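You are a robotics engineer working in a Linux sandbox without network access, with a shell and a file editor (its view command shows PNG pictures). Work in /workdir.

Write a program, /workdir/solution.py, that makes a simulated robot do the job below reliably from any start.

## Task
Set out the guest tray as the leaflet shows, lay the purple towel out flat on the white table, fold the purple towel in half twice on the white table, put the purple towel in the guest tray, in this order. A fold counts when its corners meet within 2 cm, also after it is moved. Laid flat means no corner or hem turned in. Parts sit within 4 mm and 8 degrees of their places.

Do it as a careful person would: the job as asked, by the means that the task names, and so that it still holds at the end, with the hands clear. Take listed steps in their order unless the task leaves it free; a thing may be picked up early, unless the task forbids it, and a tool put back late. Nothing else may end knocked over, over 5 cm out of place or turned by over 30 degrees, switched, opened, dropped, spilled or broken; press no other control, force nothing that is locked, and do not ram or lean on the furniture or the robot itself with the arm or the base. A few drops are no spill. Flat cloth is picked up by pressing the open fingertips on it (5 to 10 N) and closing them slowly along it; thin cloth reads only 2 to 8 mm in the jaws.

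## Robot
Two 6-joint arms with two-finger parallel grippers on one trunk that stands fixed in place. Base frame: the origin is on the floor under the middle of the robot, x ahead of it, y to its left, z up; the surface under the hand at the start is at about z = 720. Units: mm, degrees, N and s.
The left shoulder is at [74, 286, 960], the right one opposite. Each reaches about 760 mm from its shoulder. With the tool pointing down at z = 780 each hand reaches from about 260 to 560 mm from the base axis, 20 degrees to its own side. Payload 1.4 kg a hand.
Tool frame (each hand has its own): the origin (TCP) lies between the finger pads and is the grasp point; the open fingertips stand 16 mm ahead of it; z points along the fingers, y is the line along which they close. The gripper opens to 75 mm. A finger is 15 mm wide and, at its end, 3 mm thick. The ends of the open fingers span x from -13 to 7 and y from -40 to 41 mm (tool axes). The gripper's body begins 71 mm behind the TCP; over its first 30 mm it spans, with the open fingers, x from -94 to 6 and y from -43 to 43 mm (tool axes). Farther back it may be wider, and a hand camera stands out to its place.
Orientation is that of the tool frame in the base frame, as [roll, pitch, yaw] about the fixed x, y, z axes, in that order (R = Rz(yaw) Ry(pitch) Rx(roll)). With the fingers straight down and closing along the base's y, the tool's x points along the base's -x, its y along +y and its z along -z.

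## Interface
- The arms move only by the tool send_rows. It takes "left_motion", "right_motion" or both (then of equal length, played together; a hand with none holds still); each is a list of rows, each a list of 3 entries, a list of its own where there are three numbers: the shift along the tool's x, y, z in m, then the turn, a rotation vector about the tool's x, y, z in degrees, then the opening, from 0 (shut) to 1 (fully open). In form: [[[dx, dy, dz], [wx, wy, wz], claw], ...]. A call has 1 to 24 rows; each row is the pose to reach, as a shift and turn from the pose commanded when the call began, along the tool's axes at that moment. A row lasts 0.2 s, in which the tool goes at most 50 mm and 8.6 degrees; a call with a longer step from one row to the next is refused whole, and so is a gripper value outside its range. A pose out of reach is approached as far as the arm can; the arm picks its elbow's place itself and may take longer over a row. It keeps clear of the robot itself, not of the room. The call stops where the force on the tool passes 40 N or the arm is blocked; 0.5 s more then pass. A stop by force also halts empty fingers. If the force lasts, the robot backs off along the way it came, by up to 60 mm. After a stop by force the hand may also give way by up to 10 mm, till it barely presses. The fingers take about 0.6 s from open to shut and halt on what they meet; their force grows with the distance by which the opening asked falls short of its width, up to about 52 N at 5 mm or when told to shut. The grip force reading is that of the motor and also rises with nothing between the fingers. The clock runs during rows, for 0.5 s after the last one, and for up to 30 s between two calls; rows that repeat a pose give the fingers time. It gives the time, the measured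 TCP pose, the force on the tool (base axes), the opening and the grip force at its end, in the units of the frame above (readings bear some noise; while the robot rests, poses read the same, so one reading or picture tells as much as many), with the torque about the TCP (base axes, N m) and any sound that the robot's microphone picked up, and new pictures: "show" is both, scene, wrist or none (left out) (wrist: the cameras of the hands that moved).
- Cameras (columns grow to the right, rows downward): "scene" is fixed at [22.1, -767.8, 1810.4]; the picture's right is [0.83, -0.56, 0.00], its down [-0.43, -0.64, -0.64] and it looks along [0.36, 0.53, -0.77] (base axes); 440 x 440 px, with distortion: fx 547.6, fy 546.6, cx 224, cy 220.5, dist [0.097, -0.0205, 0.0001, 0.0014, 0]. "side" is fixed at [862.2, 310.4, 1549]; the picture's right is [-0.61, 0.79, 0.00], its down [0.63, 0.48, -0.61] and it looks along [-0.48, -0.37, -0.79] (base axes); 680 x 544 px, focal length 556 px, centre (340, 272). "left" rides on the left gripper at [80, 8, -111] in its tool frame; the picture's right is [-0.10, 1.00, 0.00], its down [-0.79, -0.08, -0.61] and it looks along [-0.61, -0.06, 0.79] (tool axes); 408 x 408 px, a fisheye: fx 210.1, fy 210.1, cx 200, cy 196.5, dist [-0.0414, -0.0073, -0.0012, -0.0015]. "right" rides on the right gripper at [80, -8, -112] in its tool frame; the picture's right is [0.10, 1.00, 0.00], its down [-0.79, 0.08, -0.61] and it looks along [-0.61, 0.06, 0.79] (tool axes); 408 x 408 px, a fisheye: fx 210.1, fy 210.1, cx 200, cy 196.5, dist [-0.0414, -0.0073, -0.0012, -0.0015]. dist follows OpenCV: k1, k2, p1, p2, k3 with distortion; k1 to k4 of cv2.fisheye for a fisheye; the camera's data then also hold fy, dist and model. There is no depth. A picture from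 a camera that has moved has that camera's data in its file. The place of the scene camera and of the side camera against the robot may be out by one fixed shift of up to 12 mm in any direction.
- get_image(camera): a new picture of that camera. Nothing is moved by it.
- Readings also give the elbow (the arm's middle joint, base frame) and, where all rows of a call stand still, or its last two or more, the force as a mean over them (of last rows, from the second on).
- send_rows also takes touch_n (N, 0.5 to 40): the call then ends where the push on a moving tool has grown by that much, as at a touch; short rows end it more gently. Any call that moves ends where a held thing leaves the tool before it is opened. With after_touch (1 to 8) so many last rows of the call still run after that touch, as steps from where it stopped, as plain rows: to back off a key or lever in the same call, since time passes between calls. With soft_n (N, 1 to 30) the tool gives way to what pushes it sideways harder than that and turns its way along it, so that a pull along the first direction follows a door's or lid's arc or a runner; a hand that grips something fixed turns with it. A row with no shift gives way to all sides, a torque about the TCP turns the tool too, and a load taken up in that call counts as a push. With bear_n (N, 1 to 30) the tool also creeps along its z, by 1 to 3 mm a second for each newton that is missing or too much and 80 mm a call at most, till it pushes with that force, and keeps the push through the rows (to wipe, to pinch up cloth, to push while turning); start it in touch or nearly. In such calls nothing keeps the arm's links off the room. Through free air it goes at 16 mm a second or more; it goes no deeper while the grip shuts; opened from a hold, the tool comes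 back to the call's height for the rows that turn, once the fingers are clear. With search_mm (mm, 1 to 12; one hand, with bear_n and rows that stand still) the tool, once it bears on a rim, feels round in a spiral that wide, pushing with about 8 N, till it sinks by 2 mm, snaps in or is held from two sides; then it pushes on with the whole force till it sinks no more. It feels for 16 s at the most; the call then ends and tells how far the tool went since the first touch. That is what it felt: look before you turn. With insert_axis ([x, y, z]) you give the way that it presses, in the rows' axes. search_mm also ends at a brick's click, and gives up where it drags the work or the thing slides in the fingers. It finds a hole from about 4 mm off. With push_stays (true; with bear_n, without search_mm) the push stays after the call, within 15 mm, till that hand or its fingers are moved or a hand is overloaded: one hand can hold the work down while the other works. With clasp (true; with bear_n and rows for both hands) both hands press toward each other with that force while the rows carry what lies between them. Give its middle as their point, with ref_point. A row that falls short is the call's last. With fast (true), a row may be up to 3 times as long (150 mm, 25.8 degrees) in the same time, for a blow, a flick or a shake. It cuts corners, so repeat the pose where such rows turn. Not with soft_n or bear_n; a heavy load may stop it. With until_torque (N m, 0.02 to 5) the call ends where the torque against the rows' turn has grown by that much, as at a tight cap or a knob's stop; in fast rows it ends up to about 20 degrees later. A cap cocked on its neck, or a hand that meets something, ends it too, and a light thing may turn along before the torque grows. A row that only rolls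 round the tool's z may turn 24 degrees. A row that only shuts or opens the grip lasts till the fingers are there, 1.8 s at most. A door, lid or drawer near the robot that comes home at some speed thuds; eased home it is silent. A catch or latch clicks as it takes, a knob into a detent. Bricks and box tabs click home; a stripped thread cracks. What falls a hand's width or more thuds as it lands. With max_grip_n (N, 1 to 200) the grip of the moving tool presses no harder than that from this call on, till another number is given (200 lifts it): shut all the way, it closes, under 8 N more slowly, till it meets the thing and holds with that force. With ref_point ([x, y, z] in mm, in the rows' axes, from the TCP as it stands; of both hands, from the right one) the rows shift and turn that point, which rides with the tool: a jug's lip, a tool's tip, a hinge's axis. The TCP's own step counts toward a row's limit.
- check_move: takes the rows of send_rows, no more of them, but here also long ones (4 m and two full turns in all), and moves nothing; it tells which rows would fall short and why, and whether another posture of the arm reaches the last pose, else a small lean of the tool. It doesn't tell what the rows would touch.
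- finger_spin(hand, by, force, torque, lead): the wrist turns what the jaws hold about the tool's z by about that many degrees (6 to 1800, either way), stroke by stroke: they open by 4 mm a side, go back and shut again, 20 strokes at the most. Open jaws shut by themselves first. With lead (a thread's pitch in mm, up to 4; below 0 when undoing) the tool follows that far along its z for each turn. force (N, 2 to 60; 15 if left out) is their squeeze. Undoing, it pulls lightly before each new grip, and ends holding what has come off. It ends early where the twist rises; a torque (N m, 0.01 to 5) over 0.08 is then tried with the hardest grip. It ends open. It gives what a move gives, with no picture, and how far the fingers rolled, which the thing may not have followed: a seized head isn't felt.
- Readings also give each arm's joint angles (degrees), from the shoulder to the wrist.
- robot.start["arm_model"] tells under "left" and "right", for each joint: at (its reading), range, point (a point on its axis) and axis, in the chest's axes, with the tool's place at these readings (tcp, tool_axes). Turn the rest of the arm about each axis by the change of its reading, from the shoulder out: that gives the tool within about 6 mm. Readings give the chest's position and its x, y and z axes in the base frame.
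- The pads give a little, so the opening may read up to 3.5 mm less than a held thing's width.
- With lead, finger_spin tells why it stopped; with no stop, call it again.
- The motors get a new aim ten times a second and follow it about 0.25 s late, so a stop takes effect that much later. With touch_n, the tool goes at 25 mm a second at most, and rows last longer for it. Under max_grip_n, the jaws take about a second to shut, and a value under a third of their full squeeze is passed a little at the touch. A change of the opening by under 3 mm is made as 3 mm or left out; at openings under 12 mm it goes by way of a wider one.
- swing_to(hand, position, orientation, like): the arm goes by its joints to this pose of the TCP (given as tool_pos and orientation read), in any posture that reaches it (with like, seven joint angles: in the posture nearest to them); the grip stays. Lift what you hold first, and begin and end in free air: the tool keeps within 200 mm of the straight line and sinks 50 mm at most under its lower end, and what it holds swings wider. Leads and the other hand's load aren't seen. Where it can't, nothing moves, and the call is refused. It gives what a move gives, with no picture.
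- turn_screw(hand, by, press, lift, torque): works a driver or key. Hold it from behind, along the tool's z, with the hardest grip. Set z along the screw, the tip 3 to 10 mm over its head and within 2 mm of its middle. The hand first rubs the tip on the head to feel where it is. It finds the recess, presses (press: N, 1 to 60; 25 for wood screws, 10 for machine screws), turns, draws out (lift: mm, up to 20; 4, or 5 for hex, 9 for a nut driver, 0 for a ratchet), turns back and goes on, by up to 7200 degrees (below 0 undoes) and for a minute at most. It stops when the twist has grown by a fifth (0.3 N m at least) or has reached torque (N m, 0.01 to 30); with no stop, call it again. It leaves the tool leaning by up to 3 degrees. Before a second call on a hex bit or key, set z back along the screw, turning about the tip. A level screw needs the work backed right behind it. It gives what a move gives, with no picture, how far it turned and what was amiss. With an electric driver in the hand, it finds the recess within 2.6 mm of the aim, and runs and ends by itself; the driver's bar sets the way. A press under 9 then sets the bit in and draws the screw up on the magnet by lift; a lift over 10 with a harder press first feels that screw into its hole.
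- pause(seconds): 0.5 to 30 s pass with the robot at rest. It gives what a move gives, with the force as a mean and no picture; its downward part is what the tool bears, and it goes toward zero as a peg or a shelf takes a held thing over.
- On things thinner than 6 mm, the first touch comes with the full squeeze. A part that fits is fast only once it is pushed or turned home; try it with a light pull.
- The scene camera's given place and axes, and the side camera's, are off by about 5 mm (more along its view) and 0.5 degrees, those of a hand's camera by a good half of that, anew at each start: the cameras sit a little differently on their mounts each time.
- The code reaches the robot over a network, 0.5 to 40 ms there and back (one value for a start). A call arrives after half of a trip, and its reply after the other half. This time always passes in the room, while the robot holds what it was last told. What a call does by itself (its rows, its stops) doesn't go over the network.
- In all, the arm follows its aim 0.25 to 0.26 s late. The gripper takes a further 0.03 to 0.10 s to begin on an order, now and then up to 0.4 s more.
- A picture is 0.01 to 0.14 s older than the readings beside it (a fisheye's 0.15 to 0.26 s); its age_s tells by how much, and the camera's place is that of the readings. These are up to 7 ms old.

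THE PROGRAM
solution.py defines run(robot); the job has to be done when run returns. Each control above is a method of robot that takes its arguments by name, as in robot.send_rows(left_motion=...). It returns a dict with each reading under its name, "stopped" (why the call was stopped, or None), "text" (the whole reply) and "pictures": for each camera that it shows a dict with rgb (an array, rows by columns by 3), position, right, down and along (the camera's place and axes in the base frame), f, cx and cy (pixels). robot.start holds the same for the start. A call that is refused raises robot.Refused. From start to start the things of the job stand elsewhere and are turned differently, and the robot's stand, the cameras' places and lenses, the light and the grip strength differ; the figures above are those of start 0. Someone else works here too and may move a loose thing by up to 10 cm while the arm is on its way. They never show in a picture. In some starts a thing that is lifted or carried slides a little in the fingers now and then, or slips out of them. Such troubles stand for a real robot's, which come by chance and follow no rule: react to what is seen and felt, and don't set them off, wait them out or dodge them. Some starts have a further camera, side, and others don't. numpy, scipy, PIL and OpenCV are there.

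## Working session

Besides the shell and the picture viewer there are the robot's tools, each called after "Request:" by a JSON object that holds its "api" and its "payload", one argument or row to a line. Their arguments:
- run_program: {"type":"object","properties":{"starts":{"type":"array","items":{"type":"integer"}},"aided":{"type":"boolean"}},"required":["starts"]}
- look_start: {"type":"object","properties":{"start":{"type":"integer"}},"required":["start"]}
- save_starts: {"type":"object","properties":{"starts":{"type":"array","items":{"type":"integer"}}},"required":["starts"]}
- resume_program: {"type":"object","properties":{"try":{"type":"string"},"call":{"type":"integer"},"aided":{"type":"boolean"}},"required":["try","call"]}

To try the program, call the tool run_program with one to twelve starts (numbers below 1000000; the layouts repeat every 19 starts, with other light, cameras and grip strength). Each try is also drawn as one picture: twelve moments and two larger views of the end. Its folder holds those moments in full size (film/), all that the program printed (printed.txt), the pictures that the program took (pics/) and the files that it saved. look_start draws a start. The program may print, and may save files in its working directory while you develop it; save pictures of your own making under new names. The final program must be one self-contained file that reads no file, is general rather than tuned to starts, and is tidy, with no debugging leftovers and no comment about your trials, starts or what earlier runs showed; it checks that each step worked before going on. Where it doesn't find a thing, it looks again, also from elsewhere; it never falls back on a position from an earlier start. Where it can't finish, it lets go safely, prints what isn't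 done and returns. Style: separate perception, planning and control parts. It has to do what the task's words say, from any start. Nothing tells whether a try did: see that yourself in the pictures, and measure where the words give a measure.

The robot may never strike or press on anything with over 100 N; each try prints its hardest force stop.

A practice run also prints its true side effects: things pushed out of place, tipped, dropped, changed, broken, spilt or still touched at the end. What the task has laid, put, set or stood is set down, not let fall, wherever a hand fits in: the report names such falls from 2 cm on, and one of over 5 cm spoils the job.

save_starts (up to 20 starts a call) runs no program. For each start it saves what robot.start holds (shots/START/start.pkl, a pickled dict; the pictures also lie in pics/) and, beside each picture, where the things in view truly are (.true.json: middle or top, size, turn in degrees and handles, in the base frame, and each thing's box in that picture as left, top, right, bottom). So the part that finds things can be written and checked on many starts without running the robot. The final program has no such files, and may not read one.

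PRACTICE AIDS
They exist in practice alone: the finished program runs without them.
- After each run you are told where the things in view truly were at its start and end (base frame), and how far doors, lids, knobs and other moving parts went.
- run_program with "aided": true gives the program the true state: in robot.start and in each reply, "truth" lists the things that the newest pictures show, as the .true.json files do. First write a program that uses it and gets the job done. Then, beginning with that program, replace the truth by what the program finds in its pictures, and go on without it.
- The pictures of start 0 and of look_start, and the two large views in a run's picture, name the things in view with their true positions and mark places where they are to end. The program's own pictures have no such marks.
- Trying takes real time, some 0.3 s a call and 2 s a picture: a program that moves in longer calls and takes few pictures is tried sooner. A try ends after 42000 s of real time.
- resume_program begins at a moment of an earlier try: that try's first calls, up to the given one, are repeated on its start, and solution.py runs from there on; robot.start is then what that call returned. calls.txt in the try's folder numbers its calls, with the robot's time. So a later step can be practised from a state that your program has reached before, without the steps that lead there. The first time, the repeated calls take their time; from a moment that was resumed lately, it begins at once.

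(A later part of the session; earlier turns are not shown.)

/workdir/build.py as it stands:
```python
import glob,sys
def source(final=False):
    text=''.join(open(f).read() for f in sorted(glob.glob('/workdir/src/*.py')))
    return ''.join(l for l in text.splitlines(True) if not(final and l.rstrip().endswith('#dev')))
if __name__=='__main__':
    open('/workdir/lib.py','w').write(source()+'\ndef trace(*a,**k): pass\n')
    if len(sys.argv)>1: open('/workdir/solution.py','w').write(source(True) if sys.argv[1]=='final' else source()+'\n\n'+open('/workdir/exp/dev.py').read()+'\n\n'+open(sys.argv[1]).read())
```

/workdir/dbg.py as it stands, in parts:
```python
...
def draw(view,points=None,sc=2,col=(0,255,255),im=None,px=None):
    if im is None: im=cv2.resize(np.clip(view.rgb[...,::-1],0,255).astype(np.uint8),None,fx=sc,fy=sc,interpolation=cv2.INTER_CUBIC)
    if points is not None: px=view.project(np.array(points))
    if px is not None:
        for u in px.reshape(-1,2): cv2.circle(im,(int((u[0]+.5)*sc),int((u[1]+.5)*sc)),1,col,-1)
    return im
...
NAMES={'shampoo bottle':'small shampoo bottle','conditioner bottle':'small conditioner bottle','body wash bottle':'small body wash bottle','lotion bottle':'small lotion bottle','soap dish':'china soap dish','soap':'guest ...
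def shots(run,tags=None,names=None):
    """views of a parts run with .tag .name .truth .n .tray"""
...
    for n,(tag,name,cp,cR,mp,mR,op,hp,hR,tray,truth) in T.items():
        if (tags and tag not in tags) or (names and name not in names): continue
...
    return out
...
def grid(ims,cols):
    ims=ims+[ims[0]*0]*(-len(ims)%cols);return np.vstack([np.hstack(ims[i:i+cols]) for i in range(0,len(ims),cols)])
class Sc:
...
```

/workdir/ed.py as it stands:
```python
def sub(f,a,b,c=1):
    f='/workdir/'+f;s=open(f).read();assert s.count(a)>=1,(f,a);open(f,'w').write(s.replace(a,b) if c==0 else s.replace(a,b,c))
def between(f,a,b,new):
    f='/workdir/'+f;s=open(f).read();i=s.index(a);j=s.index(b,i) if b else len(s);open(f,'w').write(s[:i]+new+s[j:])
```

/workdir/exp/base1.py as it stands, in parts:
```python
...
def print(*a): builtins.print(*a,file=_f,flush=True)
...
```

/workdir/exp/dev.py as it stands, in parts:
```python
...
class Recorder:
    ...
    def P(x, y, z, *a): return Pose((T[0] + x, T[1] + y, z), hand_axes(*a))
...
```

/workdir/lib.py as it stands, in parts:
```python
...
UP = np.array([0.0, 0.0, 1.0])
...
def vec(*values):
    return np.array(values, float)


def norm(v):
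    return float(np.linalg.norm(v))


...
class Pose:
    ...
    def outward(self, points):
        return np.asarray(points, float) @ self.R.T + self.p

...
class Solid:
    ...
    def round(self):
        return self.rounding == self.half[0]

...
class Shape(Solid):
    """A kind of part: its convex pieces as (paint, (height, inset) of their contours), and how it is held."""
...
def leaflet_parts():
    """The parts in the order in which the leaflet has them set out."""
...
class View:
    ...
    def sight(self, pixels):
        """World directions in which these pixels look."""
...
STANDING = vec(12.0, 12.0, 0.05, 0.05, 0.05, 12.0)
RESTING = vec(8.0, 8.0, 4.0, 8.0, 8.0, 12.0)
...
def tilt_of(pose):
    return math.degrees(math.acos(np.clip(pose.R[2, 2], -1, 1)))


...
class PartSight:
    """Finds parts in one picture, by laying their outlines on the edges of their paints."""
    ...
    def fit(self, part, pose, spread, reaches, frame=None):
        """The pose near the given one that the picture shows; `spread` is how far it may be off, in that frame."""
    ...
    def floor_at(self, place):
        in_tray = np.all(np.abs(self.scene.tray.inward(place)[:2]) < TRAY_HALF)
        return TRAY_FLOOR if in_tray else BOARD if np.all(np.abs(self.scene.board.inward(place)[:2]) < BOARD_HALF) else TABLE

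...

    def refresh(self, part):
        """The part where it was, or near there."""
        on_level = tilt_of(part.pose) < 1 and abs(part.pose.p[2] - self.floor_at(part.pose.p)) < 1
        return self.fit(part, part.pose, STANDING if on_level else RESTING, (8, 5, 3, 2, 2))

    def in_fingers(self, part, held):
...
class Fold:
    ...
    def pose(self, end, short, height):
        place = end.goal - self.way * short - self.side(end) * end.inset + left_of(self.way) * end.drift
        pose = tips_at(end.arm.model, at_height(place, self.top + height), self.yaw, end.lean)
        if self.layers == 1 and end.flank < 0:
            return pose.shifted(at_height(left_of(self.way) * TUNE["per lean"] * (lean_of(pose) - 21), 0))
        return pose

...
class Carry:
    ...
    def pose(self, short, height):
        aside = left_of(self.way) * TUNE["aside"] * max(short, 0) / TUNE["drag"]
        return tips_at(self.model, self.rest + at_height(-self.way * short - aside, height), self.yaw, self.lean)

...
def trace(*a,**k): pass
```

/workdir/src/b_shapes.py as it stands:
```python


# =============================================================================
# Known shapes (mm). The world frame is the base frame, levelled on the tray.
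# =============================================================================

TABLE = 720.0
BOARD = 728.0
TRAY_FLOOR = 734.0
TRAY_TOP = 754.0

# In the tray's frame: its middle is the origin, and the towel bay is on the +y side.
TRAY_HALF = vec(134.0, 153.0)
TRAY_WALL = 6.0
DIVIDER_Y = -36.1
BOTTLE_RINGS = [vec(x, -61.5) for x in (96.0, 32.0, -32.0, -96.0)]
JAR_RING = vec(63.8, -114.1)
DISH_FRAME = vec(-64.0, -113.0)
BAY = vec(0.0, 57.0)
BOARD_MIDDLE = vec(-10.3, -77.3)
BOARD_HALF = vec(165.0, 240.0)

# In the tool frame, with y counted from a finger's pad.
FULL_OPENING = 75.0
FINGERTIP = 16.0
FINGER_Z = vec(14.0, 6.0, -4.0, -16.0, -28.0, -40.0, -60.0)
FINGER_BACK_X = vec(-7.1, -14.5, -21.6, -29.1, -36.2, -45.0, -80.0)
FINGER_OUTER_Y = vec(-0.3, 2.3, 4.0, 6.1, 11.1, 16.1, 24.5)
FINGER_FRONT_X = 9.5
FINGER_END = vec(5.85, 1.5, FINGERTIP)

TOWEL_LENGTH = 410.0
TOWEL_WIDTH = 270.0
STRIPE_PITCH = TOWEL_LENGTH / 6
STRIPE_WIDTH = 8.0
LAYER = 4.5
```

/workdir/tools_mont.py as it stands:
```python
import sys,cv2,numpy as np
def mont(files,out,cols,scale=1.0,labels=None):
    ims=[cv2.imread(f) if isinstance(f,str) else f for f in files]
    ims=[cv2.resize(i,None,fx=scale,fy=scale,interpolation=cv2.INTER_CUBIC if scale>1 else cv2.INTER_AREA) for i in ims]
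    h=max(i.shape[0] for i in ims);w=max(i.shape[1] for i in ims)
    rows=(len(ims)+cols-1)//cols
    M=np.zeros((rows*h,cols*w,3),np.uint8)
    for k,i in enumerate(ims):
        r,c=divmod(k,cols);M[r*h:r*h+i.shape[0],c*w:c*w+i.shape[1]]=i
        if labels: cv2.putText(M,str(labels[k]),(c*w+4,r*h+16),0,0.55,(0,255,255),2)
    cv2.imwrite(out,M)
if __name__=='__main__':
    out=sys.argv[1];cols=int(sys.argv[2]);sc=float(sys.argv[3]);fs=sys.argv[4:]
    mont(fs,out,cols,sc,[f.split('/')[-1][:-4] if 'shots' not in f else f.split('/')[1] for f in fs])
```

```bash
cd /workdir; cat src/m_towel.py exp/e22.py dbg.py dry.py
```

```text
# =============================================================================
# The job: the towel
# =============================================================================

PINCH_PRESS = 8.0
PULL_PRESS = 5.0
TOUCH_PRESS = 2.0
LEAST_CLOTH = {1: 1.5, 2: 5.0, 4: 14.5}


class TowelWork:
    def __init__(self, body, scene):
        self.body, self.scene = body, scene
        self.left, self.right = body.left, body.right
        self.place = Workplace(scene.board)

    def park_right(self):
        arm = self.right
        arm.move(in_reach(arm.model, at_height(arm.pose.p, max(arm.pose.p[2], 870)), arm.pose.yaw - 180),
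                 in_reach(arm.model, (330, self.place.board_side - 190, 920), 50.0))

    def park_right_far(self):
        self.right.move(in_reach(self.right.model, (200, -560, 950), -40.0))

    def survey(self, layers, xs):
        """The towel's outline, seen by the left hand from above these x; once more from higher up if need be."""
        arm, views = self.left, []
        for z, sideways in ((930, 0), (990, 50), (990, -50)):
            for x in sorted(xs, key=lambda x: abs(x - arm.pose.p[0])):
                y = self.place.middle + (30 if layers < 2 else 0) + sideways
                arm.move(in_reach(arm.model, (x, y, z), 0.0), opening=0, dwell=2)
                views.append(self.scene.look(arm))
            towel = find_towel(ClothSight(*views), TABLE + layers * LAYER, *self.place.bounds)
            if towel is not None:
                trace("survey", towel.corners.astype(int).tolist(), towel.lengths, towel.widths, truth=True)  #dev
                self.sight = ClothSight(*views)
                return towel
        raise Trouble("the towel isn't found")

    def lay_flat(self):
        for _ in range(8):
            towel = self.survey(1, (340, 520))
            pulls = flattening_pulls(towel, self.place)
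            if not pulls:
                return towel
            self.draw(next((pull for pull in pulls if pull.room(self.left.model) > 3), pulls[-1]))
        raise Trouble("the towel doesn't lie flat")

    def turn_doubled(self, towel):
        for _ in range(6):
            pull = next_turn(towel, self.place)
            if pull is None:
                return towel
            self.draw(pull, 2)
            towel = self.survey(2, (350, 480))
        raise Trouble("the towel isn't turned for its second fold")

    def draw(self, pull, layers=1, force=PULL_PRESS, opening=FULL_OPENING):
        arm = self.left
        touch = pull.poses(arm.model, TABLE + 2 * layers)[0]
        arm.move(touch.shifted(UP * 70), touch.shifted(UP * 14), opening=opening)
        self.press({arm: touch}, force)
        z = TABLE + 2 * layers + arm.stand.p[2] - touch.p[2]
        arm.move(*pull.poses(arm.model, z)[1:], stride=20, swing=4, dwell=1)
        trace("drawn", *[(s[0], round(s[1])) for s in (pull.stations[0], pull.stations[-1])], arm.tip, arm.force, "z", round(z))  #dev
        arm.shift(UP * 6, rows=2, press=0)
        arm.shift(UP * 50)

    def press(self, poses, force):
        """Sets the fingertips down lightly at these poses, and then presses with about this force."""
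        self.body.move({arm: [pose] for arm, pose in poses.items()}, rows=3, dwell=1, press=TOUCH_PRESS)
        trace("touched", *[(arm.tip, arm.force) for arm in poses])  #dev
        for _ in range(3):
            self.body.move({arm: [at_level(pose, arm.pose.p[2] - 1)] for arm, pose in poses.items()}, rows=2, press=force)
            trace("pressed", *[(arm.tip, arm.force) for arm in poses])  #dev
            if all(abs(arm.force[2] - force) < 2.5 or abs(arm.pose.p[2] - 1 - arm.stand.p[2]) < 1 for arm in poses):
                return

    def pinch(self, arms, shift):
        """Shuts the pressed fingertips slowly, while the hands move by `shift`."""
        goals = {arm: [arm.stand.shifted(at_height(shift, 0))] for arm in arms}
        for _ in range(3):
            rows = max(2, round(max(arm.aim.opening for arm in arms) / 8))
            if not self.body.move(goals, rows=rows, dwell=1, opening=0, press=PINCH_PRESS):
                break
            for arm in arms:
                arm.aim.opening = arm.width
        trace("pinched", *[(arm.tip, arm.force, arm.width) for arm in arms])  #dev
        self.body.shift(arms, UP * 4, rows=2, opening=0, press=0)

    def take_edge(self, fold):
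        for end in reversed(fold.ends):
            pose = fold.pinch_pose(end)
            end.arm.move(pose.shifted(UP * 90), pose.shifted(UP * 30), opening=fold.opening, dwell=2)
        ends = fold.ends
        for _ in range(3):
            for end in ends:
                lines = ClothSight(end.arm.picture()).corner(end.corner, -fold.way, fold.side(end), fold.top, 22.0, fold.hems)
                trace("corner", end.corner, lines and lines[0].meet(lines[1]), truth=True)  #dev
                if lines is not None:
                    end.corner = lines[0].meet(lines[1])
            poses = {end.arm: fold.pinch_pose(end) for end in ends}
            self.body.move({arm: [pose.shifted(UP * 10)] for arm, pose in poses.items()}, rows=2)
            self.body.settle({arm: pose.shifted(UP * 10) for arm, pose in poses.items()}, tolerance=2.0, tries=1)
            self.press(poses, PINCH_PRESS)
            for arm in poses:
                if fold.layers == 1 and arm.force[2] > 4:
                    trace("touch", arm.side, round(arm.tip[2], 1), arm.force)  #dev
                    arm.learn_touch(TABLE + 1)
            self.pinch(list(poses), fold.way * fold.opening / 4)
            ends = [end for end in ends if end.arm.width < LEAST_CLOTH[fold.layers]]
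            if not ends or _ == 2:
                return
            self.body.shift([end.arm for end in ends], UP * -3, rows=2, press=PULL_PRESS)
            self.spread({end.arm: poses[end.arm] for end in ends}, fold.opening)
        raise Trouble("the towel's edge isn't in the fingers")

    def spread(self, poses, opening):
        """Undoes a pinch: the fingers open while they press, back to where they stood, and rise."""
        self.body.move({arm: [at_level(pose, arm.stand.p[2])] for arm, pose in poses.items()}, rows=7, dwell=1, opening=opening)
        trace("spread", *[(arm.tip, arm.force) for arm in poses])  #dev
        self.body.shift(list(poses), UP * 7, rows=2, press=0)
        self.body.move({arm: [pose.shifted(UP * 32)] for arm, pose in poses.items()}, dwell=2)

    def find_goals(self, fold, reach):
        sights = {}
        for end in fold.ends:
            sights[end] = ClothSight(end.arm.picture())
            lines = sights[end].corner(end.goal, fold.way, fold.side(end), fold.top, reach, fold.hems)
            trace("goal", end.goal, lines and lines[0].meet(lines[1]), truth=end is fold.ends[-1])  #dev
            if lines is not None:
                end.goal = lines[0].meet(lines[1])
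        fold.square_to_goals()
        return sights

    def shortfall(self, fold, end, sight):
        """By how much the edge would stay short of its goal if it were laid down now."""
        ahead = (end.goal - end.arm.tip[:2]) @ fold.way
        inside = end.goal - fold.side(end) * 45
        loop = sight.edge(inside - fold.way * fold.length / 2, -fold.way, 60.0, fold.top + 3 * fold.layers, 30.0)
        by_loop = loop and 2 * (-loop.beyond(inside) - fold.length / 2 + 4)
        expected = 2 * STRIPE_PITCH + (0.8 * by_loop if loop else 15)
        stripe = fold.layers == 1 and sight.stripe(inside - fold.way * expected, fold.way, 60.0, fold.top + 6, 24.0) or None
        by_stripe = stripe and stripe.beyond(inside) - 2 * STRIPE_PITCH
        trace("short", end.arm.side, "loop", by_loop and round(by_loop, 1), "stripe", by_stripe and round(by_stripe, 1), "tip", round(ahead), round((end.goal - end.arm.tip[:2]) @ fold.side(end)), round(end.arm.tip[2]), "w", end.arm.width)  #dev
        if stripe is None:
            return ahead - end.hover
        return (1 - end.trust) * (ahead - end.hover) + end.trust * (by_stripe - TUNE["stripe", end.flank])

    def fold(self, fold):
        self.take_edge(fold)
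        self.body.move(fold.raised(), stride=24, swing=6, dwell=2)
        self.find_goals(fold, 45.0)
        self.body.move({end.arm: fold.arc(end) for end in fold.ends}, stride=22, swing=6, dwell=2)
        for reach in (26.0, 14.0, 14.0):
            sights = self.find_goals(fold, reach)
            missing = {end: self.shortfall(fold, end, sights[end]) for end in fold.ends}
            short = {end: (end.goal - end.arm.tip[:2]) @ fold.way - np.clip(missing[end], -8, 20) for end in fold.ends}
            if max(missing.values()) < 8 or fold.layers == 2:
                break
            self.body.move({end.arm: [fold.pose(end, short[end] + max(3.0, -missing[end]), fold.hover)] for end in fold.ends}, rows=2, dwell=1)
        if fold.layers == 2:
            short = {end: TUNE["tip", end.flank] + TUNE["on", 2] for end in fold.ends}
        self.body.move({end.arm: [fold.pose(end, short[end] - TUNE["on", fold.layers], TUNE["low", fold.layers])] for end in fold.ends}, rows=3, dwell=2)
        sights = self.find_goals(fold, 12.0)  #dev
        [self.shortfall(fold, end, sights[end]) for end in fold.ends]  #dev
        self.unroll([end.arm for end in fold.ends], fold.way)

    def unroll(self, arms, way):
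        """Opens the fingers with the trailing one at rest, then lets that one sweep the tuck open."""
        self.body.move({arm: [arm.pose.shifted(at_height(way * TUNE["sweep"][0], 4))] for arm in arms}, rows=4, dwell=1, opening=44)
        self.body.move({arm: [arm.pose.shifted(at_height(way * TUNE["sweep"][1], 22)), arm.pose.shifted(at_height(way * TUNE["sweep"][1], 110))]
                        for arm in arms}, stride=20)

    def fold_once(self, towel):
        self.fold(Fold(towel, 1, self.place, self.left, self.right))
        self.park_right()
        return self.survey(2, (430,))

    def fold_again(self, towel):
        self.last = Fold(towel, 2, self.place, self.left, self.right)
        self.fold(self.last)
        self.park_right()
        return self.survey(4, (410,))

    def carry(self, towel):
        arm = self.left
        self.park_right_far()
        carry = Carry(towel, self.scene.tray, arm.model)
        pose = carry.pinch_pose()
        arm.move(pose.shifted(UP * 100), pose.shifted(UP * 25), opening=FULL_OPENING, dwell=1)
        self.take_stack(pose, -towel.left)
        self.lay_stack(carry, carry.way_over(arm.pose, -towel.left))
        return carry

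    def take_stack(self, pose, to_hems):
        arm = self.left
        for _ in range(3):
            arm.settle(pose.shifted(UP * 25), tolerance=2.0, tries=1)
            self.press({arm: pose}, PINCH_PRESS)
            self.pinch([arm], to_hems * TUNE["still"])
            if arm.width > LEAST_CLOTH[4] or _ == 2:
                break
            arm.shift(UP * -3, rows=2, press=PULL_PRESS)
            self.spread({arm: pose}, FULL_OPENING)
        arm.picture()  #dev
        trace("held", arm.tip, arm.width, truth=True)  #dev

    def lay_stack(self, carry, way_over):
        arm = self.left
        arm.move(*way_over, stride=26, swing=6, dwell=2)
        self.scene.look(arm)
        trace("over", arm.tip, arm.width, truth=True)  #dev
        arm.move(*carry.way_down(), stride=16, swing=5, dwell=1)
        arm.picture()  #dev
        trace("down", arm.tip, arm.width, arm.force, truth=True)  #dev
        self.press({arm: carry.pose(0, 0)}, PULL_PRESS)
        self.spread({arm: carry.pose(-TUNE["still"], 0)}, FULL_OPENING)
#      still tail across drag aside
VAR=[(34,20,0,150,0),(34,20,0,170,0),(34,20,0,160,25),(34,30,-6,160,0),(0,30,0,160,0),(34,10,0,160,25)]
I={0:0,2:1,3:2,4:3,5:4,6:5,7:1,8:2,9:3,10:0,13:4,16:5}.get(START%19,0);v=VAR[I]
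TUNE={("on",1):14,("on",2):12,("low",1):14,("low",2):14,"sweep":(22,15),('bite',1):30,('bite',2):44,('outside',1):18,('outside',2):18,**dict(zip(('still','tail','across','drag','aside'),v)),('stripe',1):7,('stripe',-1):3,'per lean':.35,
 ('right',1):(12,30,21,55,.4),('left',1):(0,20,-1,43,.85),('right',2):(25,26,-13,0,0),('left',2):(-20,26,-7,0,0),
 ('back',1,1):0,('back',1,-1):0,('back',2,-1):5,('back',2,1):1,('tip',-1):43,('tip',1):41,('tilt',1):0,('tilt',2):5}
def fake_towel(rec,w,scene):
        C=[np.array(rec.truth['purple towel']['own_corners'])[:,:2]];p=w.place
        def rect(c,hx,hy,h=0,hems=(True,False)): return Outline([np.array(c)+turned(vec(a*hx,b*hy),h) for a,b in((1,-1),(1,1),(-1,1),(-1,-1))],1,hems)
        seq=[Outline(C[0],1,(True,False)),rect((p.near+205,p.middle),205,135),rect((394,p.middle),102,135),rect((432,p.middle+90),102,135,-43),rect(p.turned,135,102,4,(False,True))]+[rect((392,p.turned[1]),68,102,0,(False,True))]*5
        if C[0][:2,0].mean()<p.far-30: seq.insert(1,rect((p.far-120,p.middle),120,135))
        globals()['find_towel']=lambda *a:seq.pop(0)
        ClothSight.corner=ClothSight.edge=ClothSight.stripe=lambda *a,**k:None;scene.look=lambda a:a.picture()
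def experiment(robot):
    rec,body,scene,L,R=begin(robot)
    w=TowelWork(body,scene)
    if rec.fake: fake_towel(rec,w,scene)
    say('variant',(-1,*v),'yb',w.place.board_side)
    w.park_right()
    t=w.lay_flat();rec.towel('FLAT')
    t=w.fold_once(t);rec.towel('FOLD1')
    t=w.turn_doubled(t);rec.towel('TURNED')
    t=w.fold_again(t);rec.towel('FOLD2');rec.state(body,scene)
    c=w.carry(t);L.picture();rec.towel('END')
    for k in range(2):
        TUNE['drag'],TUNE['aside']=((160,25),(145,0),(175,10))[(START+k)%3];say('again',TUNE['drag'],TUNE['aside'])
        w.take_stack(c.pose(-TUNE['still'],0),-c.way);w.lay_stack(c,[L.pose.shifted(UP*20),c.pose(80,114),c.pose(TUNE['drag']+12,200)]);L.picture();rec.towel('END')
    L.move(c.pose(30,150),dwell=2);L.picture()
from lib import *
import pickle,glob
from tools_mont import mont
np.set_printoptions(precision=1,suppress=True,linewidth=220)
def logs(run):
    f=open(glob.glob(f'/workdir/runs/{run}/log.pkl')[0],'rb');out=[]
    while True:
        try: out.append(pickle.load(f))
        except Exception: return out
class Done(Exception): pass
class Replay:
    Refused=Done
    def __init__(s,run): s.log=logs(run);s.start=s.log[0][2];s.n=0
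    def __getattr__(s,name):
        def call(**kw):
            s.n+=1
            if s.n>=len(s.log) or s.log[s.n][0]!=name: raise Done(f'{s.n} {name}')
            return s.log[s.n][2]
        return call
def draw(view,points=None,sc=2,col=(0,255,255),im=None,px=None):
    if im is None: im=cv2.resize(np.clip(view.rgb[...,::-1],0,255).astype(np.uint8),None,fx=sc,fy=sc,interpolation=cv2.INTER_CUBIC)
    if points is not None: px=view.project(np.array(points))
    if px is not None:
        for u in px.reshape(-1,2): cv2.circle(im,(int((u[0]+.5)*sc),int((u[1]+.5)*sc)),1,col,-1)
    return im
def views(run):
    """[(n, side, View, true corners, hand pose)] of a run that began with begin()"""
    import os
    fn=f'/workdir/tmp/v_{run}.pkl';log=logs(run)
    rp=Replay(run);body=Body(rp);scene=Scene(body);truth={}
    def tr(res):
        for t in res.get('truth',[]): truth[t['name']]=t
    tr(log[0][2])
    if os.path.exists(fn): saved=pickle.load(open(fn,'rb'))
    else:
        if truth: scene.tray=on_floor(truth['bamboo guest tray']['centre']);scene.board=scene.tray@on_floor(BOARD_MIDDLE)
        for n,(name,kw,res) in enumerate(log[:17]):
            if name=='get_image' and kw['camera'] in('left','right'):
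                rp.n=n-1;scene.sight_tray(getattr(body,kw['camera']))
            elif n and 'clock' in res and 'left_tool_pos' in res: body.take(res)
        saved={a.side:(a.model.errors,a.mount.p,a.mount.R) for a in(body.left,body.right)};pickle.dump(saved,open(fn,'wb'))
    for a in(body.left,body.right): a.model.errors=saved[a.side][0];a.mount=Pose(*saved[a.side][1:])
    out=[]
    for n,(name,kw,res) in enumerate(log):
        tr(res)
        if 'left_joint angles' in res and name!='get_image': body.take(res)
        if n>8 and name=='get_image' and kw['camera'] in('left','right'):
            a=getattr(body,kw['camera']);rp.n=n-1
            out.append((n,a.side,a.picture(),np.array(truth['purple towel']['own_corners']) if truth else None,a.pose))
    return out
def topdown(v,x0,x1,y0,y1,z=724,res=1.0):
    X,Y=np.meshgrid(np.arange(x1,x0,-res),np.arange(y1,y0,-res),indexing='ij');px=v.project(np.stack([X,Y,X*0+z],-1))
    im=np.clip(sample(v.rgb,px),0,255)*(0.3+0.7*v.shows(px))[...,None]
    return np.ascontiguousarray(im[...,::-1].astype(np.uint8)),(lambda p:(int((y1-p[1])/res),int((x1-p[0])/res)))
NAMES={'shampoo bottle':'small shampoo bottle','conditioner bottle':'small conditioner bottle','body wash bottle':'small body wash bottle','lotion bottle':'small lotion bottle','soap dish':'china soap dish','soap':'guest soap','jar':'cotton pad jar','lid':'wooden jar lid'}
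def shots(run,tags=None,names=None):
    """views of a parts run with .tag .name .truth .n .tray"""
    log=logs(run);T=pickle.load(open(f'/workdir/runs/{run}/tags.pkl','rb'));out=[];W=[]
    for n,(tag,name,cp,cR,mp,mR,op,hp,hR,tray,truth) in T.items():
        if (tags and tag not in tags) or (names and name not in names): continue
        v=View(log[n][2]['pictures']['right'],Pose(cp,cR),Pose(mp,mR),op,W);v.tag,v.name,v.truth,v.n,v.tray,v.run=tag,name,truth,n,on_floor(tray),run;out.append(v)
    return out
def true_pose(v,name):
    t=v.truth[NAMES[name]];return on_floor(t['centre'],t['yaw']+90,t['foot_top_z'][0])
def grid(ims,cols):
    ims=ims+[ims[0]*0]*(-len(ims)%cols);return np.vstack([np.hstack(ims[i:i+cols]) for i in range(0,len(ims),cols)])
class Sc:
    def __init__(s,v): s.tray=v.tray;s.board=v.tray@on_floor(BOARD_MIDDLE)
def true_parts(v):
    parts=leaflet_parts()
    for p in parts: p.pose=true_pose(v,p.name)
    return parts
def outline(v,part,pose,im=None,col=(0,255,255),sc=2):
    return draw(v,pose.outward(silhouette(part.shape,pose.inward(v.camera.p),3/210)[0]),sc=sc,im=im,col=col)
"""kinematic dry run: python dry.py start [start...]"""
import sys,os,json,glob,pickle,runpy
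from lib import *
class Refused(Exception): pass
class Fake:
    Refused=Refused;fake=True
    def __init__(s,k):
        s.start=pickle.load(open(f'/workdir/shots/{k%19}/start.pkl','rb'));T={}
        for f in glob.glob(f'/workdir/shots/{k%19}/pics/*.true.json'):
            for t in json.load(open(f))['things']: T[t['name']]=t
        s.start['truth']=list(T.values());s.start['stopped']=None;s.r={k:v for k,v in s.start.items() if k!='truth'};s.m={h:ArmModel(s.start,h) for h in('left','right')}
    def send_rows(s,**kw):
        r=dict(s.r);n=0
        for h in s.m:
            rows=kw.get(h+'_motion')
            if not rows: continue
            n=len(rows);assert n<=24
            p0=read_pose(r,h);last=Pose();q=s.m[h].joints_of(r,h)
            for d,w,g in rows:
                P=Pose(np.array(d)*1000,turn(w));st=last.step_to(P);assert norm(st[:3])<50 and norm(st[3:])<8.6,st;last=P
                qq=q;q=s.m[h].solve(p0@P,q,s.m[h].chain);assert q is not None,(h,qq,(p0@P).p,d);lim=s.m[h].limits
                if (q<lim[:,0]+2).any() or (q>lim[:,1]-2).any(): s.limit(h,q,(p0@P).p)
            P=p0@P;r[h+'_tool_pos']=P.p;r[h+'_orientation']=Rotation.from_matrix(P.R).as_euler('xyz',degrees=True);r[h+'_joint angles']=np.insert(q,2,0);r[h+'_gripper_width']=max(g*75,15.)
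        r['clock']+=n*.2+.5;s.r=r;return r
    def limit(s,h,q,p):
        if s.r['clock']!=getattr(s,'lc',-1) and getattr(s,'nl',0)<3: print('   LIMIT',round(s.r['clock']),h,q.round(),p.round());s.nl=getattr(s,'nl',0)+1
        s.lc=s.r['clock']
    def pause(s,seconds): return s.r
    def get_image(s,camera): return {'pictures':{camera:s.start['pictures'][camera]}}
for k in map(int,sys.argv[1:]):
    d=f'/workdir/tmp/dry_start{k}';os.makedirs(d,exist_ok=True);os.chdir(d);print('=====',k)
    runpy.run_path('/workdir/solution.py')['run'](Fake(k))
```

View /workdir/start0/pics/000_side.png

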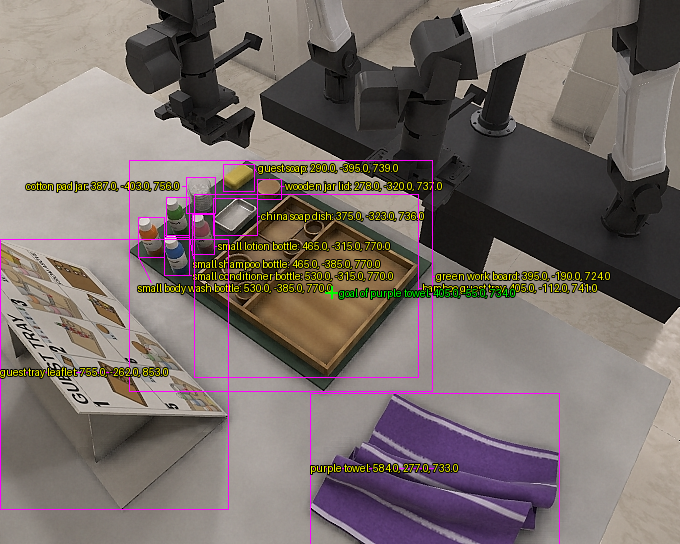

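```bash
cd /workdir; cat t64.py t68.py; ls runs | tail -15; cat runs/026*start3*/out.txt | head -70
```

```text
from dbg import *
import sys
seats={p.name:p.seat for p in leaflet_parts()}
for k in sys.argv[2:]:
    T=pickle.load(open(f'/workdir/runs/{sys.argv[1]}_start{k}/tags.pkl','rb'));S={}
    for n,r in T.items():
        if r[1]: S.setdefault(r[1],{})[r[0]]=r
    out=[]
    for name,s in S.items():
        def e(tag):
            if tag not in s: return '-'
            tr=s[tag][-1];t=tr[NAMES[name]];c=np.array(tr['bamboo guest tray']['centre'][:2])+seats[name][:2]
            return f"{t['centre'][0]-c[0]:.0f},{t['centre'][1]-c[1]:.0f},{t['foot_top_z'][0]-seats[name][2]:.0f}"+(f"/{t['tilt']}" if t['tilt']>1 else '')
        def inhand(tag):
            if tag not in s: return None
            return Pose(s[tag][7],s[tag][8]).inward(s[tag][-1][NAMES[name]]['centre'])
        a,b=inhand('shut'),inhand('hover');sl='' if b is None or norm(a-b)<2.5 else f' SLID{np.round(b-a).astype(int).tolist()}'.replace(', ',',')
        out.append(f"{name[:4] if name!='soap dish' else 'dish'} {e('hover')}>{e('down')}>{e('left')}{sl}")
    print(k,' | '.join(out))
from dbg import *
import sys,time
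for k in sys.argv[1:]:
    for v in shots(f'026_start{k}',('survey',))[:3]:
        parts=leaflet_parts();ps=PartSight(v,Sc(v),parts);out=[];t0=time.time()
        for i in(0,1,2,3,5,7,4,6):
            p=parts[i];s=ps.search(p);T=true_pose(v,p.name)
            if s is None: out.append('   -none-    ');continue
            e=norm(s.pose.p-T.p);out.append(f"{'' if e<4 else '!'}{e:.0f}{'' if p.shape.round else '/%.0f'%wrap(s.pose.yaw-T.yaw,180)} {s.agreeing} {s.share:.2f}".rjust(13))
            if s.share>.5 and s.agreeing>20: p.pose=s.pose
        print(k.rjust(2),'|'.join(out),round(time.time()-t0))
025_start5
025_start6
025_start7
025_start8
025_start9
026_start0
026_start1
026_start11
026_start14
026_start15
026_start17
026_start3
026_start7
026_start8
026_start9
#10 t=15 w=45 taught
#18 t=27 w=85 above shampoo bottle [415.0, -535.0, 770.0] -83.0 0 [728.0, 813.0] hand [ 411.2 -535.2  857.9] w 60.1 F [-3.2  1.  -0.2]
#23 t=31 w=96 near shampoo bottle [415.0, -535.0, 770.0] -83.0 0 [728.0, 813.0] hand [ 413.6 -533.6  835.3] w 60.1 F [ 0.4 -0.9 -1.4]
#28 t=37 w=113 at shampoo bottle [415.0, -535.0, 770.0] -83.0 0 [728.0, 813.0] hand [ 415.7 -535.3  774.6] w 60.1 F [ 0.9  0.  -0.7]
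#30 t=40 w=122 shut shampoo bottle [416.0, -534.0, 771.0] -83.0 0 [728.0, 813.0] hand [ 415.8 -535.1  774.7] w 29.4 F [2.  0.2 0.7]
#32 t=41 w=127 lifted shampoo bottle [415.0, -533.0, 797.0] -83.0 0 [754.0, 839.0] hand [ 414.9 -534.3  800.9] w 29.4 F [ 0.7 -0.8 -0.8]
#35 t=46 w=148 hover shampoo bottle [448.0, -322.0, 802.0] -120.0 0 [760.0, 845.0] hand [ 448.3 -321.8  804.7] w 29.4 F [0.3 0.1 0.1]
#39 t=48 w=160 hover shampoo bottle [451.0, -322.0, 796.0] -120.0 1 [753.0, 838.0] hand [ 451.3 -323.   798.5] w 29.4 F [ 0.5  0.1 -0.5]
#42 t=50 w=169 hover shampoo bottle [451.0, -323.0, 797.0] -120.0 0 [755.0, 840.0] hand [ 451.3 -324.6  799.9] w 29.4 F [ 1.1 -0.4 -1.9]
   #43 t=52.2 stopped in row 1 (right hand): the force on the tool changed by as much as was asked; the  
   down stopped in row 1 (right hand): the force
#44 t=52 w=177 down shampoo bottle [455.0, -324.0, 790.0] -120.0 1 [748.0, 833.0] hand [ 454.5 -324.4  792.3] w 29.4 F [-0.1 -0.7  0.9]
#46 t=53 w=182 open shampoo bottle [446.0, -317.0, 779.0] -104.0 13 [733.0, 826.0] hand [ 453.2 -324.8  792.4] w 43.4 F [-0.8 -0.2  0.9]
#48 t=55 w=189 left shampoo bottle [446.0, -317.0, 779.0] -104.0 13 [733.0, 826.0] hand [ 452.1 -324.6  851.8] w 43.4 F [-0.2  0.2 -1. ]
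#50 t=59 w=201 above conditioner bottle [472.0, -473.0, 770.0] -117.0 0 [728.0, 813.0] hand [ 472.8 -474.9  860.9] w 60.5 F [-1.4  0.8  0.6]
#55 t=63 w=210 near conditioner bottle [472.0, -473.0, 770.0] -117.0 0 [728.0, 813.0] hand [ 471.7 -472.9  836.1] w 60.5 F [-1.   0.1  0.1]
#58 t=67 w=221 at conditioner bottle [472.0, -473.0, 770.0] -117.0 0 [728.0, 813.0] hand [ 472.4 -472.9  775.9] w 60.5 F [-0.4 -0.6  0.9]
#60 t=70 w=230 shut conditioner bottle [472.0, -473.0, 771.0] -117.0 0 [728.0, 813.0] hand [ 470.9 -473.   772.5] w 29.4 F [-1.6  0.3  0.8]
#62 t=71 w=235 lifted conditioner bottle [468.0, -471.0, 790.0] -117.0 2 [747.0, 833.0] hand [ 467.4 -471.1  792.5] w 29.4 F [-0.6  0.5 -1.4]
#65 t=76 w=253 hover conditioner bottle [390.0, -322.0, 799.0] -75.0 1 [756.0, 841.0] hand [ 388.3 -321.8  800.6] w 29.4 F [-0.4 -0.5  0. ]
#69 t=78 w=264 hover conditioner bottle [388.0, -322.0, 796.0] -75.0 1 [753.0, 838.0] hand [ 386.4 -323.6  797.8] w 29.4 F [-1.5  0.3  0.2]
#72 t=80 w=272 hover conditioner bottle [386.0, -324.0, 795.0] -75.0 0 [753.0, 838.0] hand [ 385.1 -325.2  797.2] w 29.4 F [-1.9  1.   0.5]
   #73 t=82.2 stopped in row 1 (right hand): the force on the tool changed by as much as was asked; the  
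   down stopped in row 1 (right hand): the force
#74 t=82 w=279 down conditioner bottle [387.0, -324.0, 776.0] -75.0 0 [734.0, 819.0] hand [ 385.5 -325.   778.5] w 29.4 F [ 1.  -0.1  1. ]
#76 t=83 w=283 open conditioner bottle [387.0, -324.0, 776.0] -75.0 0 [734.0, 819.0] hand [ 383.6 -324.9  778.5] w 44.6 F [ 0.3  0.2 -0.3]
#78 t=85 w=288 left conditioner bottle [387.0, -324.0, 776.0] -75.0 0 [734.0, 819.0] hand [ 382.8 -323.9  852.2] w 44.6 F [-0.5 -0.4 -2.1]
#80 t=90 w=303 above body wash bottle [494.0, -548.0, 770.0] 57.0 0 [728.0, 813.0] hand [ 493.5 -548.1  862.4] w 58.6 F [-2.4  1.3 -1.5]
#85 t=94 w=315 near body wash bottle [494.0, -548.0, 770.0] 57.0 0 [728.0, 813.0] hand [ 493.8 -547.2  833. ] w 58.6 F [-1.8  0.1 -0.8]
#89 t=99 w=328 at body wash bottle [494.0, -548.0, 770.0] 57.0 0 [728.0, 813.0] hand [ 494.  -548.   774.8] w 58.6 F [-1.3  0.6  0.8]
#91 t=102 w=338 shut body wash bottle [493.0, -548.0, 771.0] 57.0 0 [728.0, 813.0] hand [ 494.4 -548.   774.2] w 29.4 F [-3.2  1.4  0.2]
#93 t=103 w=345 lifted body wash bottle [492.0, -547.0, 795.0] 57.0 1 [752.0, 838.0] hand [ 492.4 -548.3  799.7] w 29.4 F [ 3.3 -1.4 -0.4]
#96 t=109 w=366 hover body wash bottle [321.0, -325.0, 799.0] -30.0 0 [756.0, 842.0] hand [ 321.6 -324.6  802.3] w 29.4 F [ 0.2 -0.7  0.2]
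#100 t=112 w=377 hover body wash bottle [324.0, -323.0, 796.0] -30.0 0 [753.0, 838.0] hand [ 324.2 -323.2  799.2] w 29.4 F [-0.7 -0.3 -0.6]
   #101 t=113.8 stopped in row 1 (right hand): the force on the tool changed by as much as was asked; the  
   down stopped in row 1 (right hand): the force
#102 t=114 w=387 down body wash bottle [323.0, -322.0, 776.0] -30.0 0 [734.0, 819.0] hand [ 323.1 -323.2  779.9] w 29.4 F [-0.5 -0.6  1. ]
#104 t=115 w=392 open body wash bottle [323.0, -322.0, 776.0] -30.0 0 [734.0, 819.0] hand [ 323.1 -323.1  779.9] w 44.6 F [-1.4 -0.4 -0.6]
#106 t=116 w=399 left body wash bottle [323.0, -322.0, 776.0] -30.0 0 [734.0, 819.0] hand [ 320.3 -323.1  852.9] w 44.6 F [ 1.4  0.8 -0.4]
#108 t=120 w=409 above lotion bottle [415.0, -465.0, 770.0] -97.0 0 [728.0, 813.0] hand [ 416.4 -465.   859.2] w 60.1 F [-2.7  0.5 -0.8]
#112 t=123 w=417 near lotion bottle [415.0, -465.0, 770.0] -97.0 0 [728.0, 813.0] hand [ 414.9 -465.1  836.2] w 60.1 F [0.2 0.  0.5]
#115 t=127 w=426 at lotion bottle [415.0, -465.0, 770.0] -97.0 0 [728.0, 813.0] hand [ 415.2 -464.2  775.7] w 60.1 F [-1.5  0.6  0.1]
#117 t=130 w=435 shut lotion bottle [415.0, -464.0, 771.0] -97.0 1 [728.0, 814.0] hand [ 413.9 -463.6  774.7] w 29.4 F [-2.6  1.5  0.2]
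#119 t=131 w=442 lifted lotion bottle [413.0, -463.0, 792.0] -97.0 1 [749.0, 835.0] hand [ 411.8 -462.7  796.1] w 29.4 F [ 0.  -0.4 -1.1]
#122 t=136 w=460 hover lotion bottle [255.0, -326.0, 798.0] -165.0 1 [755.0, 841.0] hand [ 255.2 -323.2  800.8] w 29.4 F [-0.4 -0.5  0.5]
#126 t=139 w=470 hover lotion bottle [261.0, -323.0, 797.0] -165.0 1 [754.0, 840.0] hand [ 260.8 -321.2  800.6] w 29.4 F [-0.4 -0.1 -1.3]
#130 t=142 w=481 hover lotion bottle [257.0, -322.0, 796.0] -165.0 1 [753.0, 839.0] hand [ 257.1 -321.1  798.9] w 29.4 F [-1.2 -0.3 -0.1]
   #131 t=143.6 stopped in row 1 (right hand): the force on the tool changed by as much as was asked; the  
   down stopped in row 1 (right hand): the force
#132 t=144 w=489 down lotion bottle [259.0, -323.0, 777.0] -165.0 1 [734.0, 819.0] hand [ 259.  -321.3  779.5] w 29.4 F [ 0.5 -0.1  2.1]
#134 t=145 w=493 open lotion bottle [259.0, -323.0, 776.0] -165.0 0 [734.0, 819.0] hand [ 257.6 -320.8  779.5] w 43.4 F [-0.2 -0.3  0.4]
#136 t=146 w=498 left lotion bottle [259.0, -323.0, 776.0] -165.0 0 [734.0, 819.0] hand [ 257.8 -320.8  854.5] w 43.4 F [ 0.3 -0.3 -1. ]
#138 t=149 w=506 above soap dish [325.0, -473.0, 736.0] -88.0 0 [728.0, 744.0] hand [ 363.9 -471.7  857.1] w 27.6 F [-0.9  1.1  0.1]
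#143 t=153 w=518 near soap dish [325.0, -473.0, 736.0] -88.0 0 [728.0, 744.0] hand [ 364.5 -472.2  767.9] w 27.6 F [-0.9  0.9  0.1]
#145 t=155 w=523 at soap dish [325.0, -473.0, 736.0] -88.0 0 [728.0, 744.0] hand [ 362.5 -471.4  751.4] w 27.6 F [0.  0.6 0.9]
#147 t=158 w=533 shut soap dish [325.0, -473.0, 736.0] -88.0 0 [728.0, 744.0] hand [ 361.9 -471.   749.6] w 3.4 F [ 0.2 -1.1 -0.2]
#149 t=159 w=538 lifted soap dish [323.0, -471.0, 761.0] -88.0 1 [753.0, 770.0] hand [ 360.1 -468.8  775. ] w 3.4 F [-1.2  0.1 -1.6]
#152 t=163 w=553 hover soap dish [291.0, -377.0, 767.0] -90.0 0 [759.0, 775.0] hand [ 327.9 -375.3  779.6] w 3.4 F [0.2 0.3 0.8]
#156 t=166 w=566 hover soap dish [289.0, -374.0, 766.0] -90.0 0 [758.0, 774.0] hand [ 326.7 -372.7  779.4] w 3.4 F [-0.5 -0.6 -1.3]
#159 t=167 w=575 hover soap dish [291.0, -375.0, 767.0] -90.0 0 [758.0, 775.0] hand [ 328.4 -374.   779.9] w 3.4 F [ 0.1 -0.4 -1.2]
   #160 t=169.2 stopped in row 1 (right hand): the force on the tool changed by as much as was asked; the  
   down stopped in row 1 (right hand): the force
#161 t=169 w=584 down soap dish [290.0, -375.0, 747.0] -90.0 0 [739.0, 755.0] hand [ 327.1 -373.3  759.8] w 3.4 F [0.1 0.9 1.1]
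#163 t=170 w=589 open soap dish [290.0, -375.0, 747.0] -90.0 0 [739.0, 755.0] hand [ 327.2 -373.1  759.8] w 15.5 F [ 0.7 -0.1  1.3]
#165 t=172 w=595 left soap dish [290.0, -375.0, 747.0] -90.0 0 [739.0, 755.0] hand [ 325.5 -372.1  853.6] w 15.5 F [-0.7  0.8 -0.1]
NO GRASP soap
#167 t=176 w=607 above jar [308.0, -548.0, 756.0] 90.0 0 [728.0, 784.0] hand [ 306.7 -548.8  859.4] w 71.6 F [-1.2  2.  -0.1]
#172 t=180 w=620 near jar [308.0, -548.0, 756.0] 90.0 0 [728.0, 784.0] hand [ 308.  -547.4  806.3] w 71.6 F [-0.1 -0.2 -0.6]
#177 t=185 w=636 at jar [308.0, -548.0, 756.0] 90.0 0 [728.0, 784.0] hand [ 309.  -548.4  771.5] w 71.6 F [-0.4 -0.1  0.2]
#179 t=188 w=646 shut jar [308.0, -547.0, 756.0] 90.0 1 [728.0, 785.0] hand [ 308.6 -548.7  771.4] w 46.8 F [-0.5  0.2  1.3]
```

```bash
cd /workdir; python - <<'E'
from ed import *
sub('src/b_shapes.py','DISH_FRAME = vec(-64.0, -113.0)','DISH_FRAME = vec(-63.8, -114.2)')
sub('src/e_parts.py','''    def refresh(self, part):
        """The part where it was, or near there."""
        on_level = tilt_of(part.pose) < 1 and abs(part.pose.p[2] - self.floor_at(part.pose.p)) < 1
        return self.fit(part, part.pose, STANDING if on_level else RESTING, (8, 5, 3, 2, 2))
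''','''    def near(self, part, pose, reaches=(8, 5, 3, 2, 2)):
        """The part at this pose, or near there."""
        on_level = tilt_of(pose) < 1 and abs(pose.p[2] - self.floor_at(pose.p)) < 1
        return self.fit(part, pose, STANDING if on_level else RESTING, reaches)

    def as_before(self, part):
        return [] if part.pose is None else [self.near(part, part.pose)]
''')
open('src/e_parts.py','a').write('''

def locate(part, sights):
    """The pose of a part that several pictures bear out best; None if they bear out none."""
    most, best = 0.0, None
    for search in (PartSight.as_before, PartSight.standing, PartSight.toppled):
        for found in [found for sight in sights for found in search(sight, part)[:2] if found.sure]:
            verdicts = [sight.near(part, found.pose, (3, 2)) for sight in sights]
            verdicts = [verdict for verdict in verdicts if norm(verdict.pose.p - found.pose.p) < 8 or verdict.merit < 0]
            merit = sum(verdict.merit for verdict in verdicts)
            if merit > most and sum(verdict.sure for verdict in verdicts) > 1:
                most, best = merit, max(verdicts, key=lambda verdict: verdict.merit).pose
        trace("  locate", part.name, search.__name__, round(most), best and best.p)  #dev
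        if most > part.shape.clear_merit:
            break
    return best
''')
E
cat > t73.py <<'E'
from dbg import *
import lib,sys,time
Shape.clear_merit=15
for k in sys.argv[1:]:
  V=shots(f'026_start{k}',('survey',))
  for vs in (V[:2],V[3:5]):
    if len(vs)<2: continue
    parts=leaflet_parts();S=[PartSight(v,Sc(v),parts) for v in vs];out=[];t0=time.process_time()
    for i in(0,1,2,3,5,7,4,6):
        p=parts[i];log=[];lib.trace=lambda *a:log.append(a[3]);P=locate(p,S);t=vs[0].truth[NAMES[p.name]]
        if P is None: out.append('-none-'.rjust(16));continue
        p.pose=P;e=norm(P.outward(UP*p.shape.height/2)-t['centre'])
        out.append(f"{'' if e<4 else '!'}{e:.0f} t{tilt_of(P):.0f}/{t['tilt']} {','.join(map(str,log[1:]))}".rjust(16))
    print(k.rjust(2),'|'.join(out),round(time.process_time()-t0))
E
python build.py; python t73.py 0 1 3 7 8 > tmp/a.txt & python t73.py 9 11 14 15 17 > tmp/b.txt; wait; cat tmp/a.txt tmp/b.txt
```

```text
 0        1 t0/0 70|       1 t0/0 41|       1 t0/0 39|       1 t0/0 71|          -none-|          -none-|       1 t0/0 80|       1 t0/0 63 3
 0   !6 t23/22 0,25|       1 t0/0 60| !4 t101/98 0,47|          -none-|          -none-|          -none-|          -none-|          -none- 9
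 1        2 t0/0 44|       1 t0/0 61|       2 t0/0 43|       1 t0/0 64|       1 t0/0 52|          -none-|       0 t0/0 82|       1 t0/0 41 3
 1   !5 t86/85 0,52|       1 t0/0 59|       2 t0/0 59|          -none-|      !8 t0/4 48|          -none-|          -none-|          -none- 8
 3        2 t0/0 77|       1 t0/0 49|       2 t0/0 52|       1 t0/0 69|          -none-|          -none-|       0 t0/0 78|       1 t0/0 33 3
 3        1 t0/0 26|       1 t0/0 69|          -none-|          -none-|          -none-|          -none-|      !6 t0/0 27| !112 t79/0 0,34 6
 7        1 t0/0 34|       1 t0/0 31|       2 t0/0 57|       1 t0/0 57|       1 t0/0 47|          -none-|       0 t0/0 86|       1 t0/0 32 3
 8        1 t0/0 78|       1 t0/0 52|       1 t0/0 50|       1 t0/0 66|       1 t0/0 51|          -none-|       0 t0/0 84|       1 t0/0 57 3
 8    2 t90/90 0,69|       1 t0/0 57|       1 t0/0 59|          -none-|          -none-|          -none-|          -none-|          -none- 8
 9        1 t0/0 75|       1 t0/0 55|       2 t0/0 36|       1 t0/0 69|       1 t0/0 44|          -none-|       1 t0/0 74|       1 t0/0 56 3
 9   !9 t22/20 0,10|       1 t0/0 63|          -none-|          -none-|       1 t0/0 44|          -none-|    !21 t0/29 18|          -none- 7
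11        1 t0/0 49|       1 t0/0 49|       1 t0/0 71|       1 t0/0 69|       1 t0/0 48|          -none-|       0 t0/0 86|       1 t0/0 71 2
11      2 t0/0 0,27|       1 t0/0 62|       2 t0/0 46|          -none-|      !9 t0/5 46|          -none-|          -none-|          -none- 7
14        1 t0/0 73|       1 t0/0 73|       1 t0/0 28|       1 t0/0 62|       1 t0/0 56|          -none-|       1 t0/0 84|       1 t0/0 63 3
15        1 t0/0 71|       1 t0/0 57|       1 t0/0 38|       1 t0/0 58|          -none-|          -none-|       1 t0/0 77|       1 t0/0 56 3
15        1 t0/0 49|       1 t0/0 66|          -none-|          -none-|          -none-|          -none-|     2 t9/0 0,29|          -none- 8
17        1 t0/0 74|       1 t0/0 25|       1 t0/0 38|       1 t0/0 50|       1 t0/0 48|          -none-|       0 t0/0 82|       1 t0/0 50 3
17           -none-|   3 t95/90 0,78|       2 t0/0 45|          -none-|     !11 t0/6 44|          -none-|          -none-|          -none- 9
```

```bash
cd /workdir; cat > t74.py <<'E'
from dbg import *
ims=[]
for k in (0,15):
    V=shots(f'026_start{k}',('survey',))
    ims+=[draw(v,sc=1) for v in V[:3]]
V=shots(f'026_start15',('survey',))
ims+=[draw(v,sc=1) for v in V[3:6]]
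cv2.imwrite('tmp/a.png',grid(ims,3))
E
python t74.py
```

```text
(no output)
```

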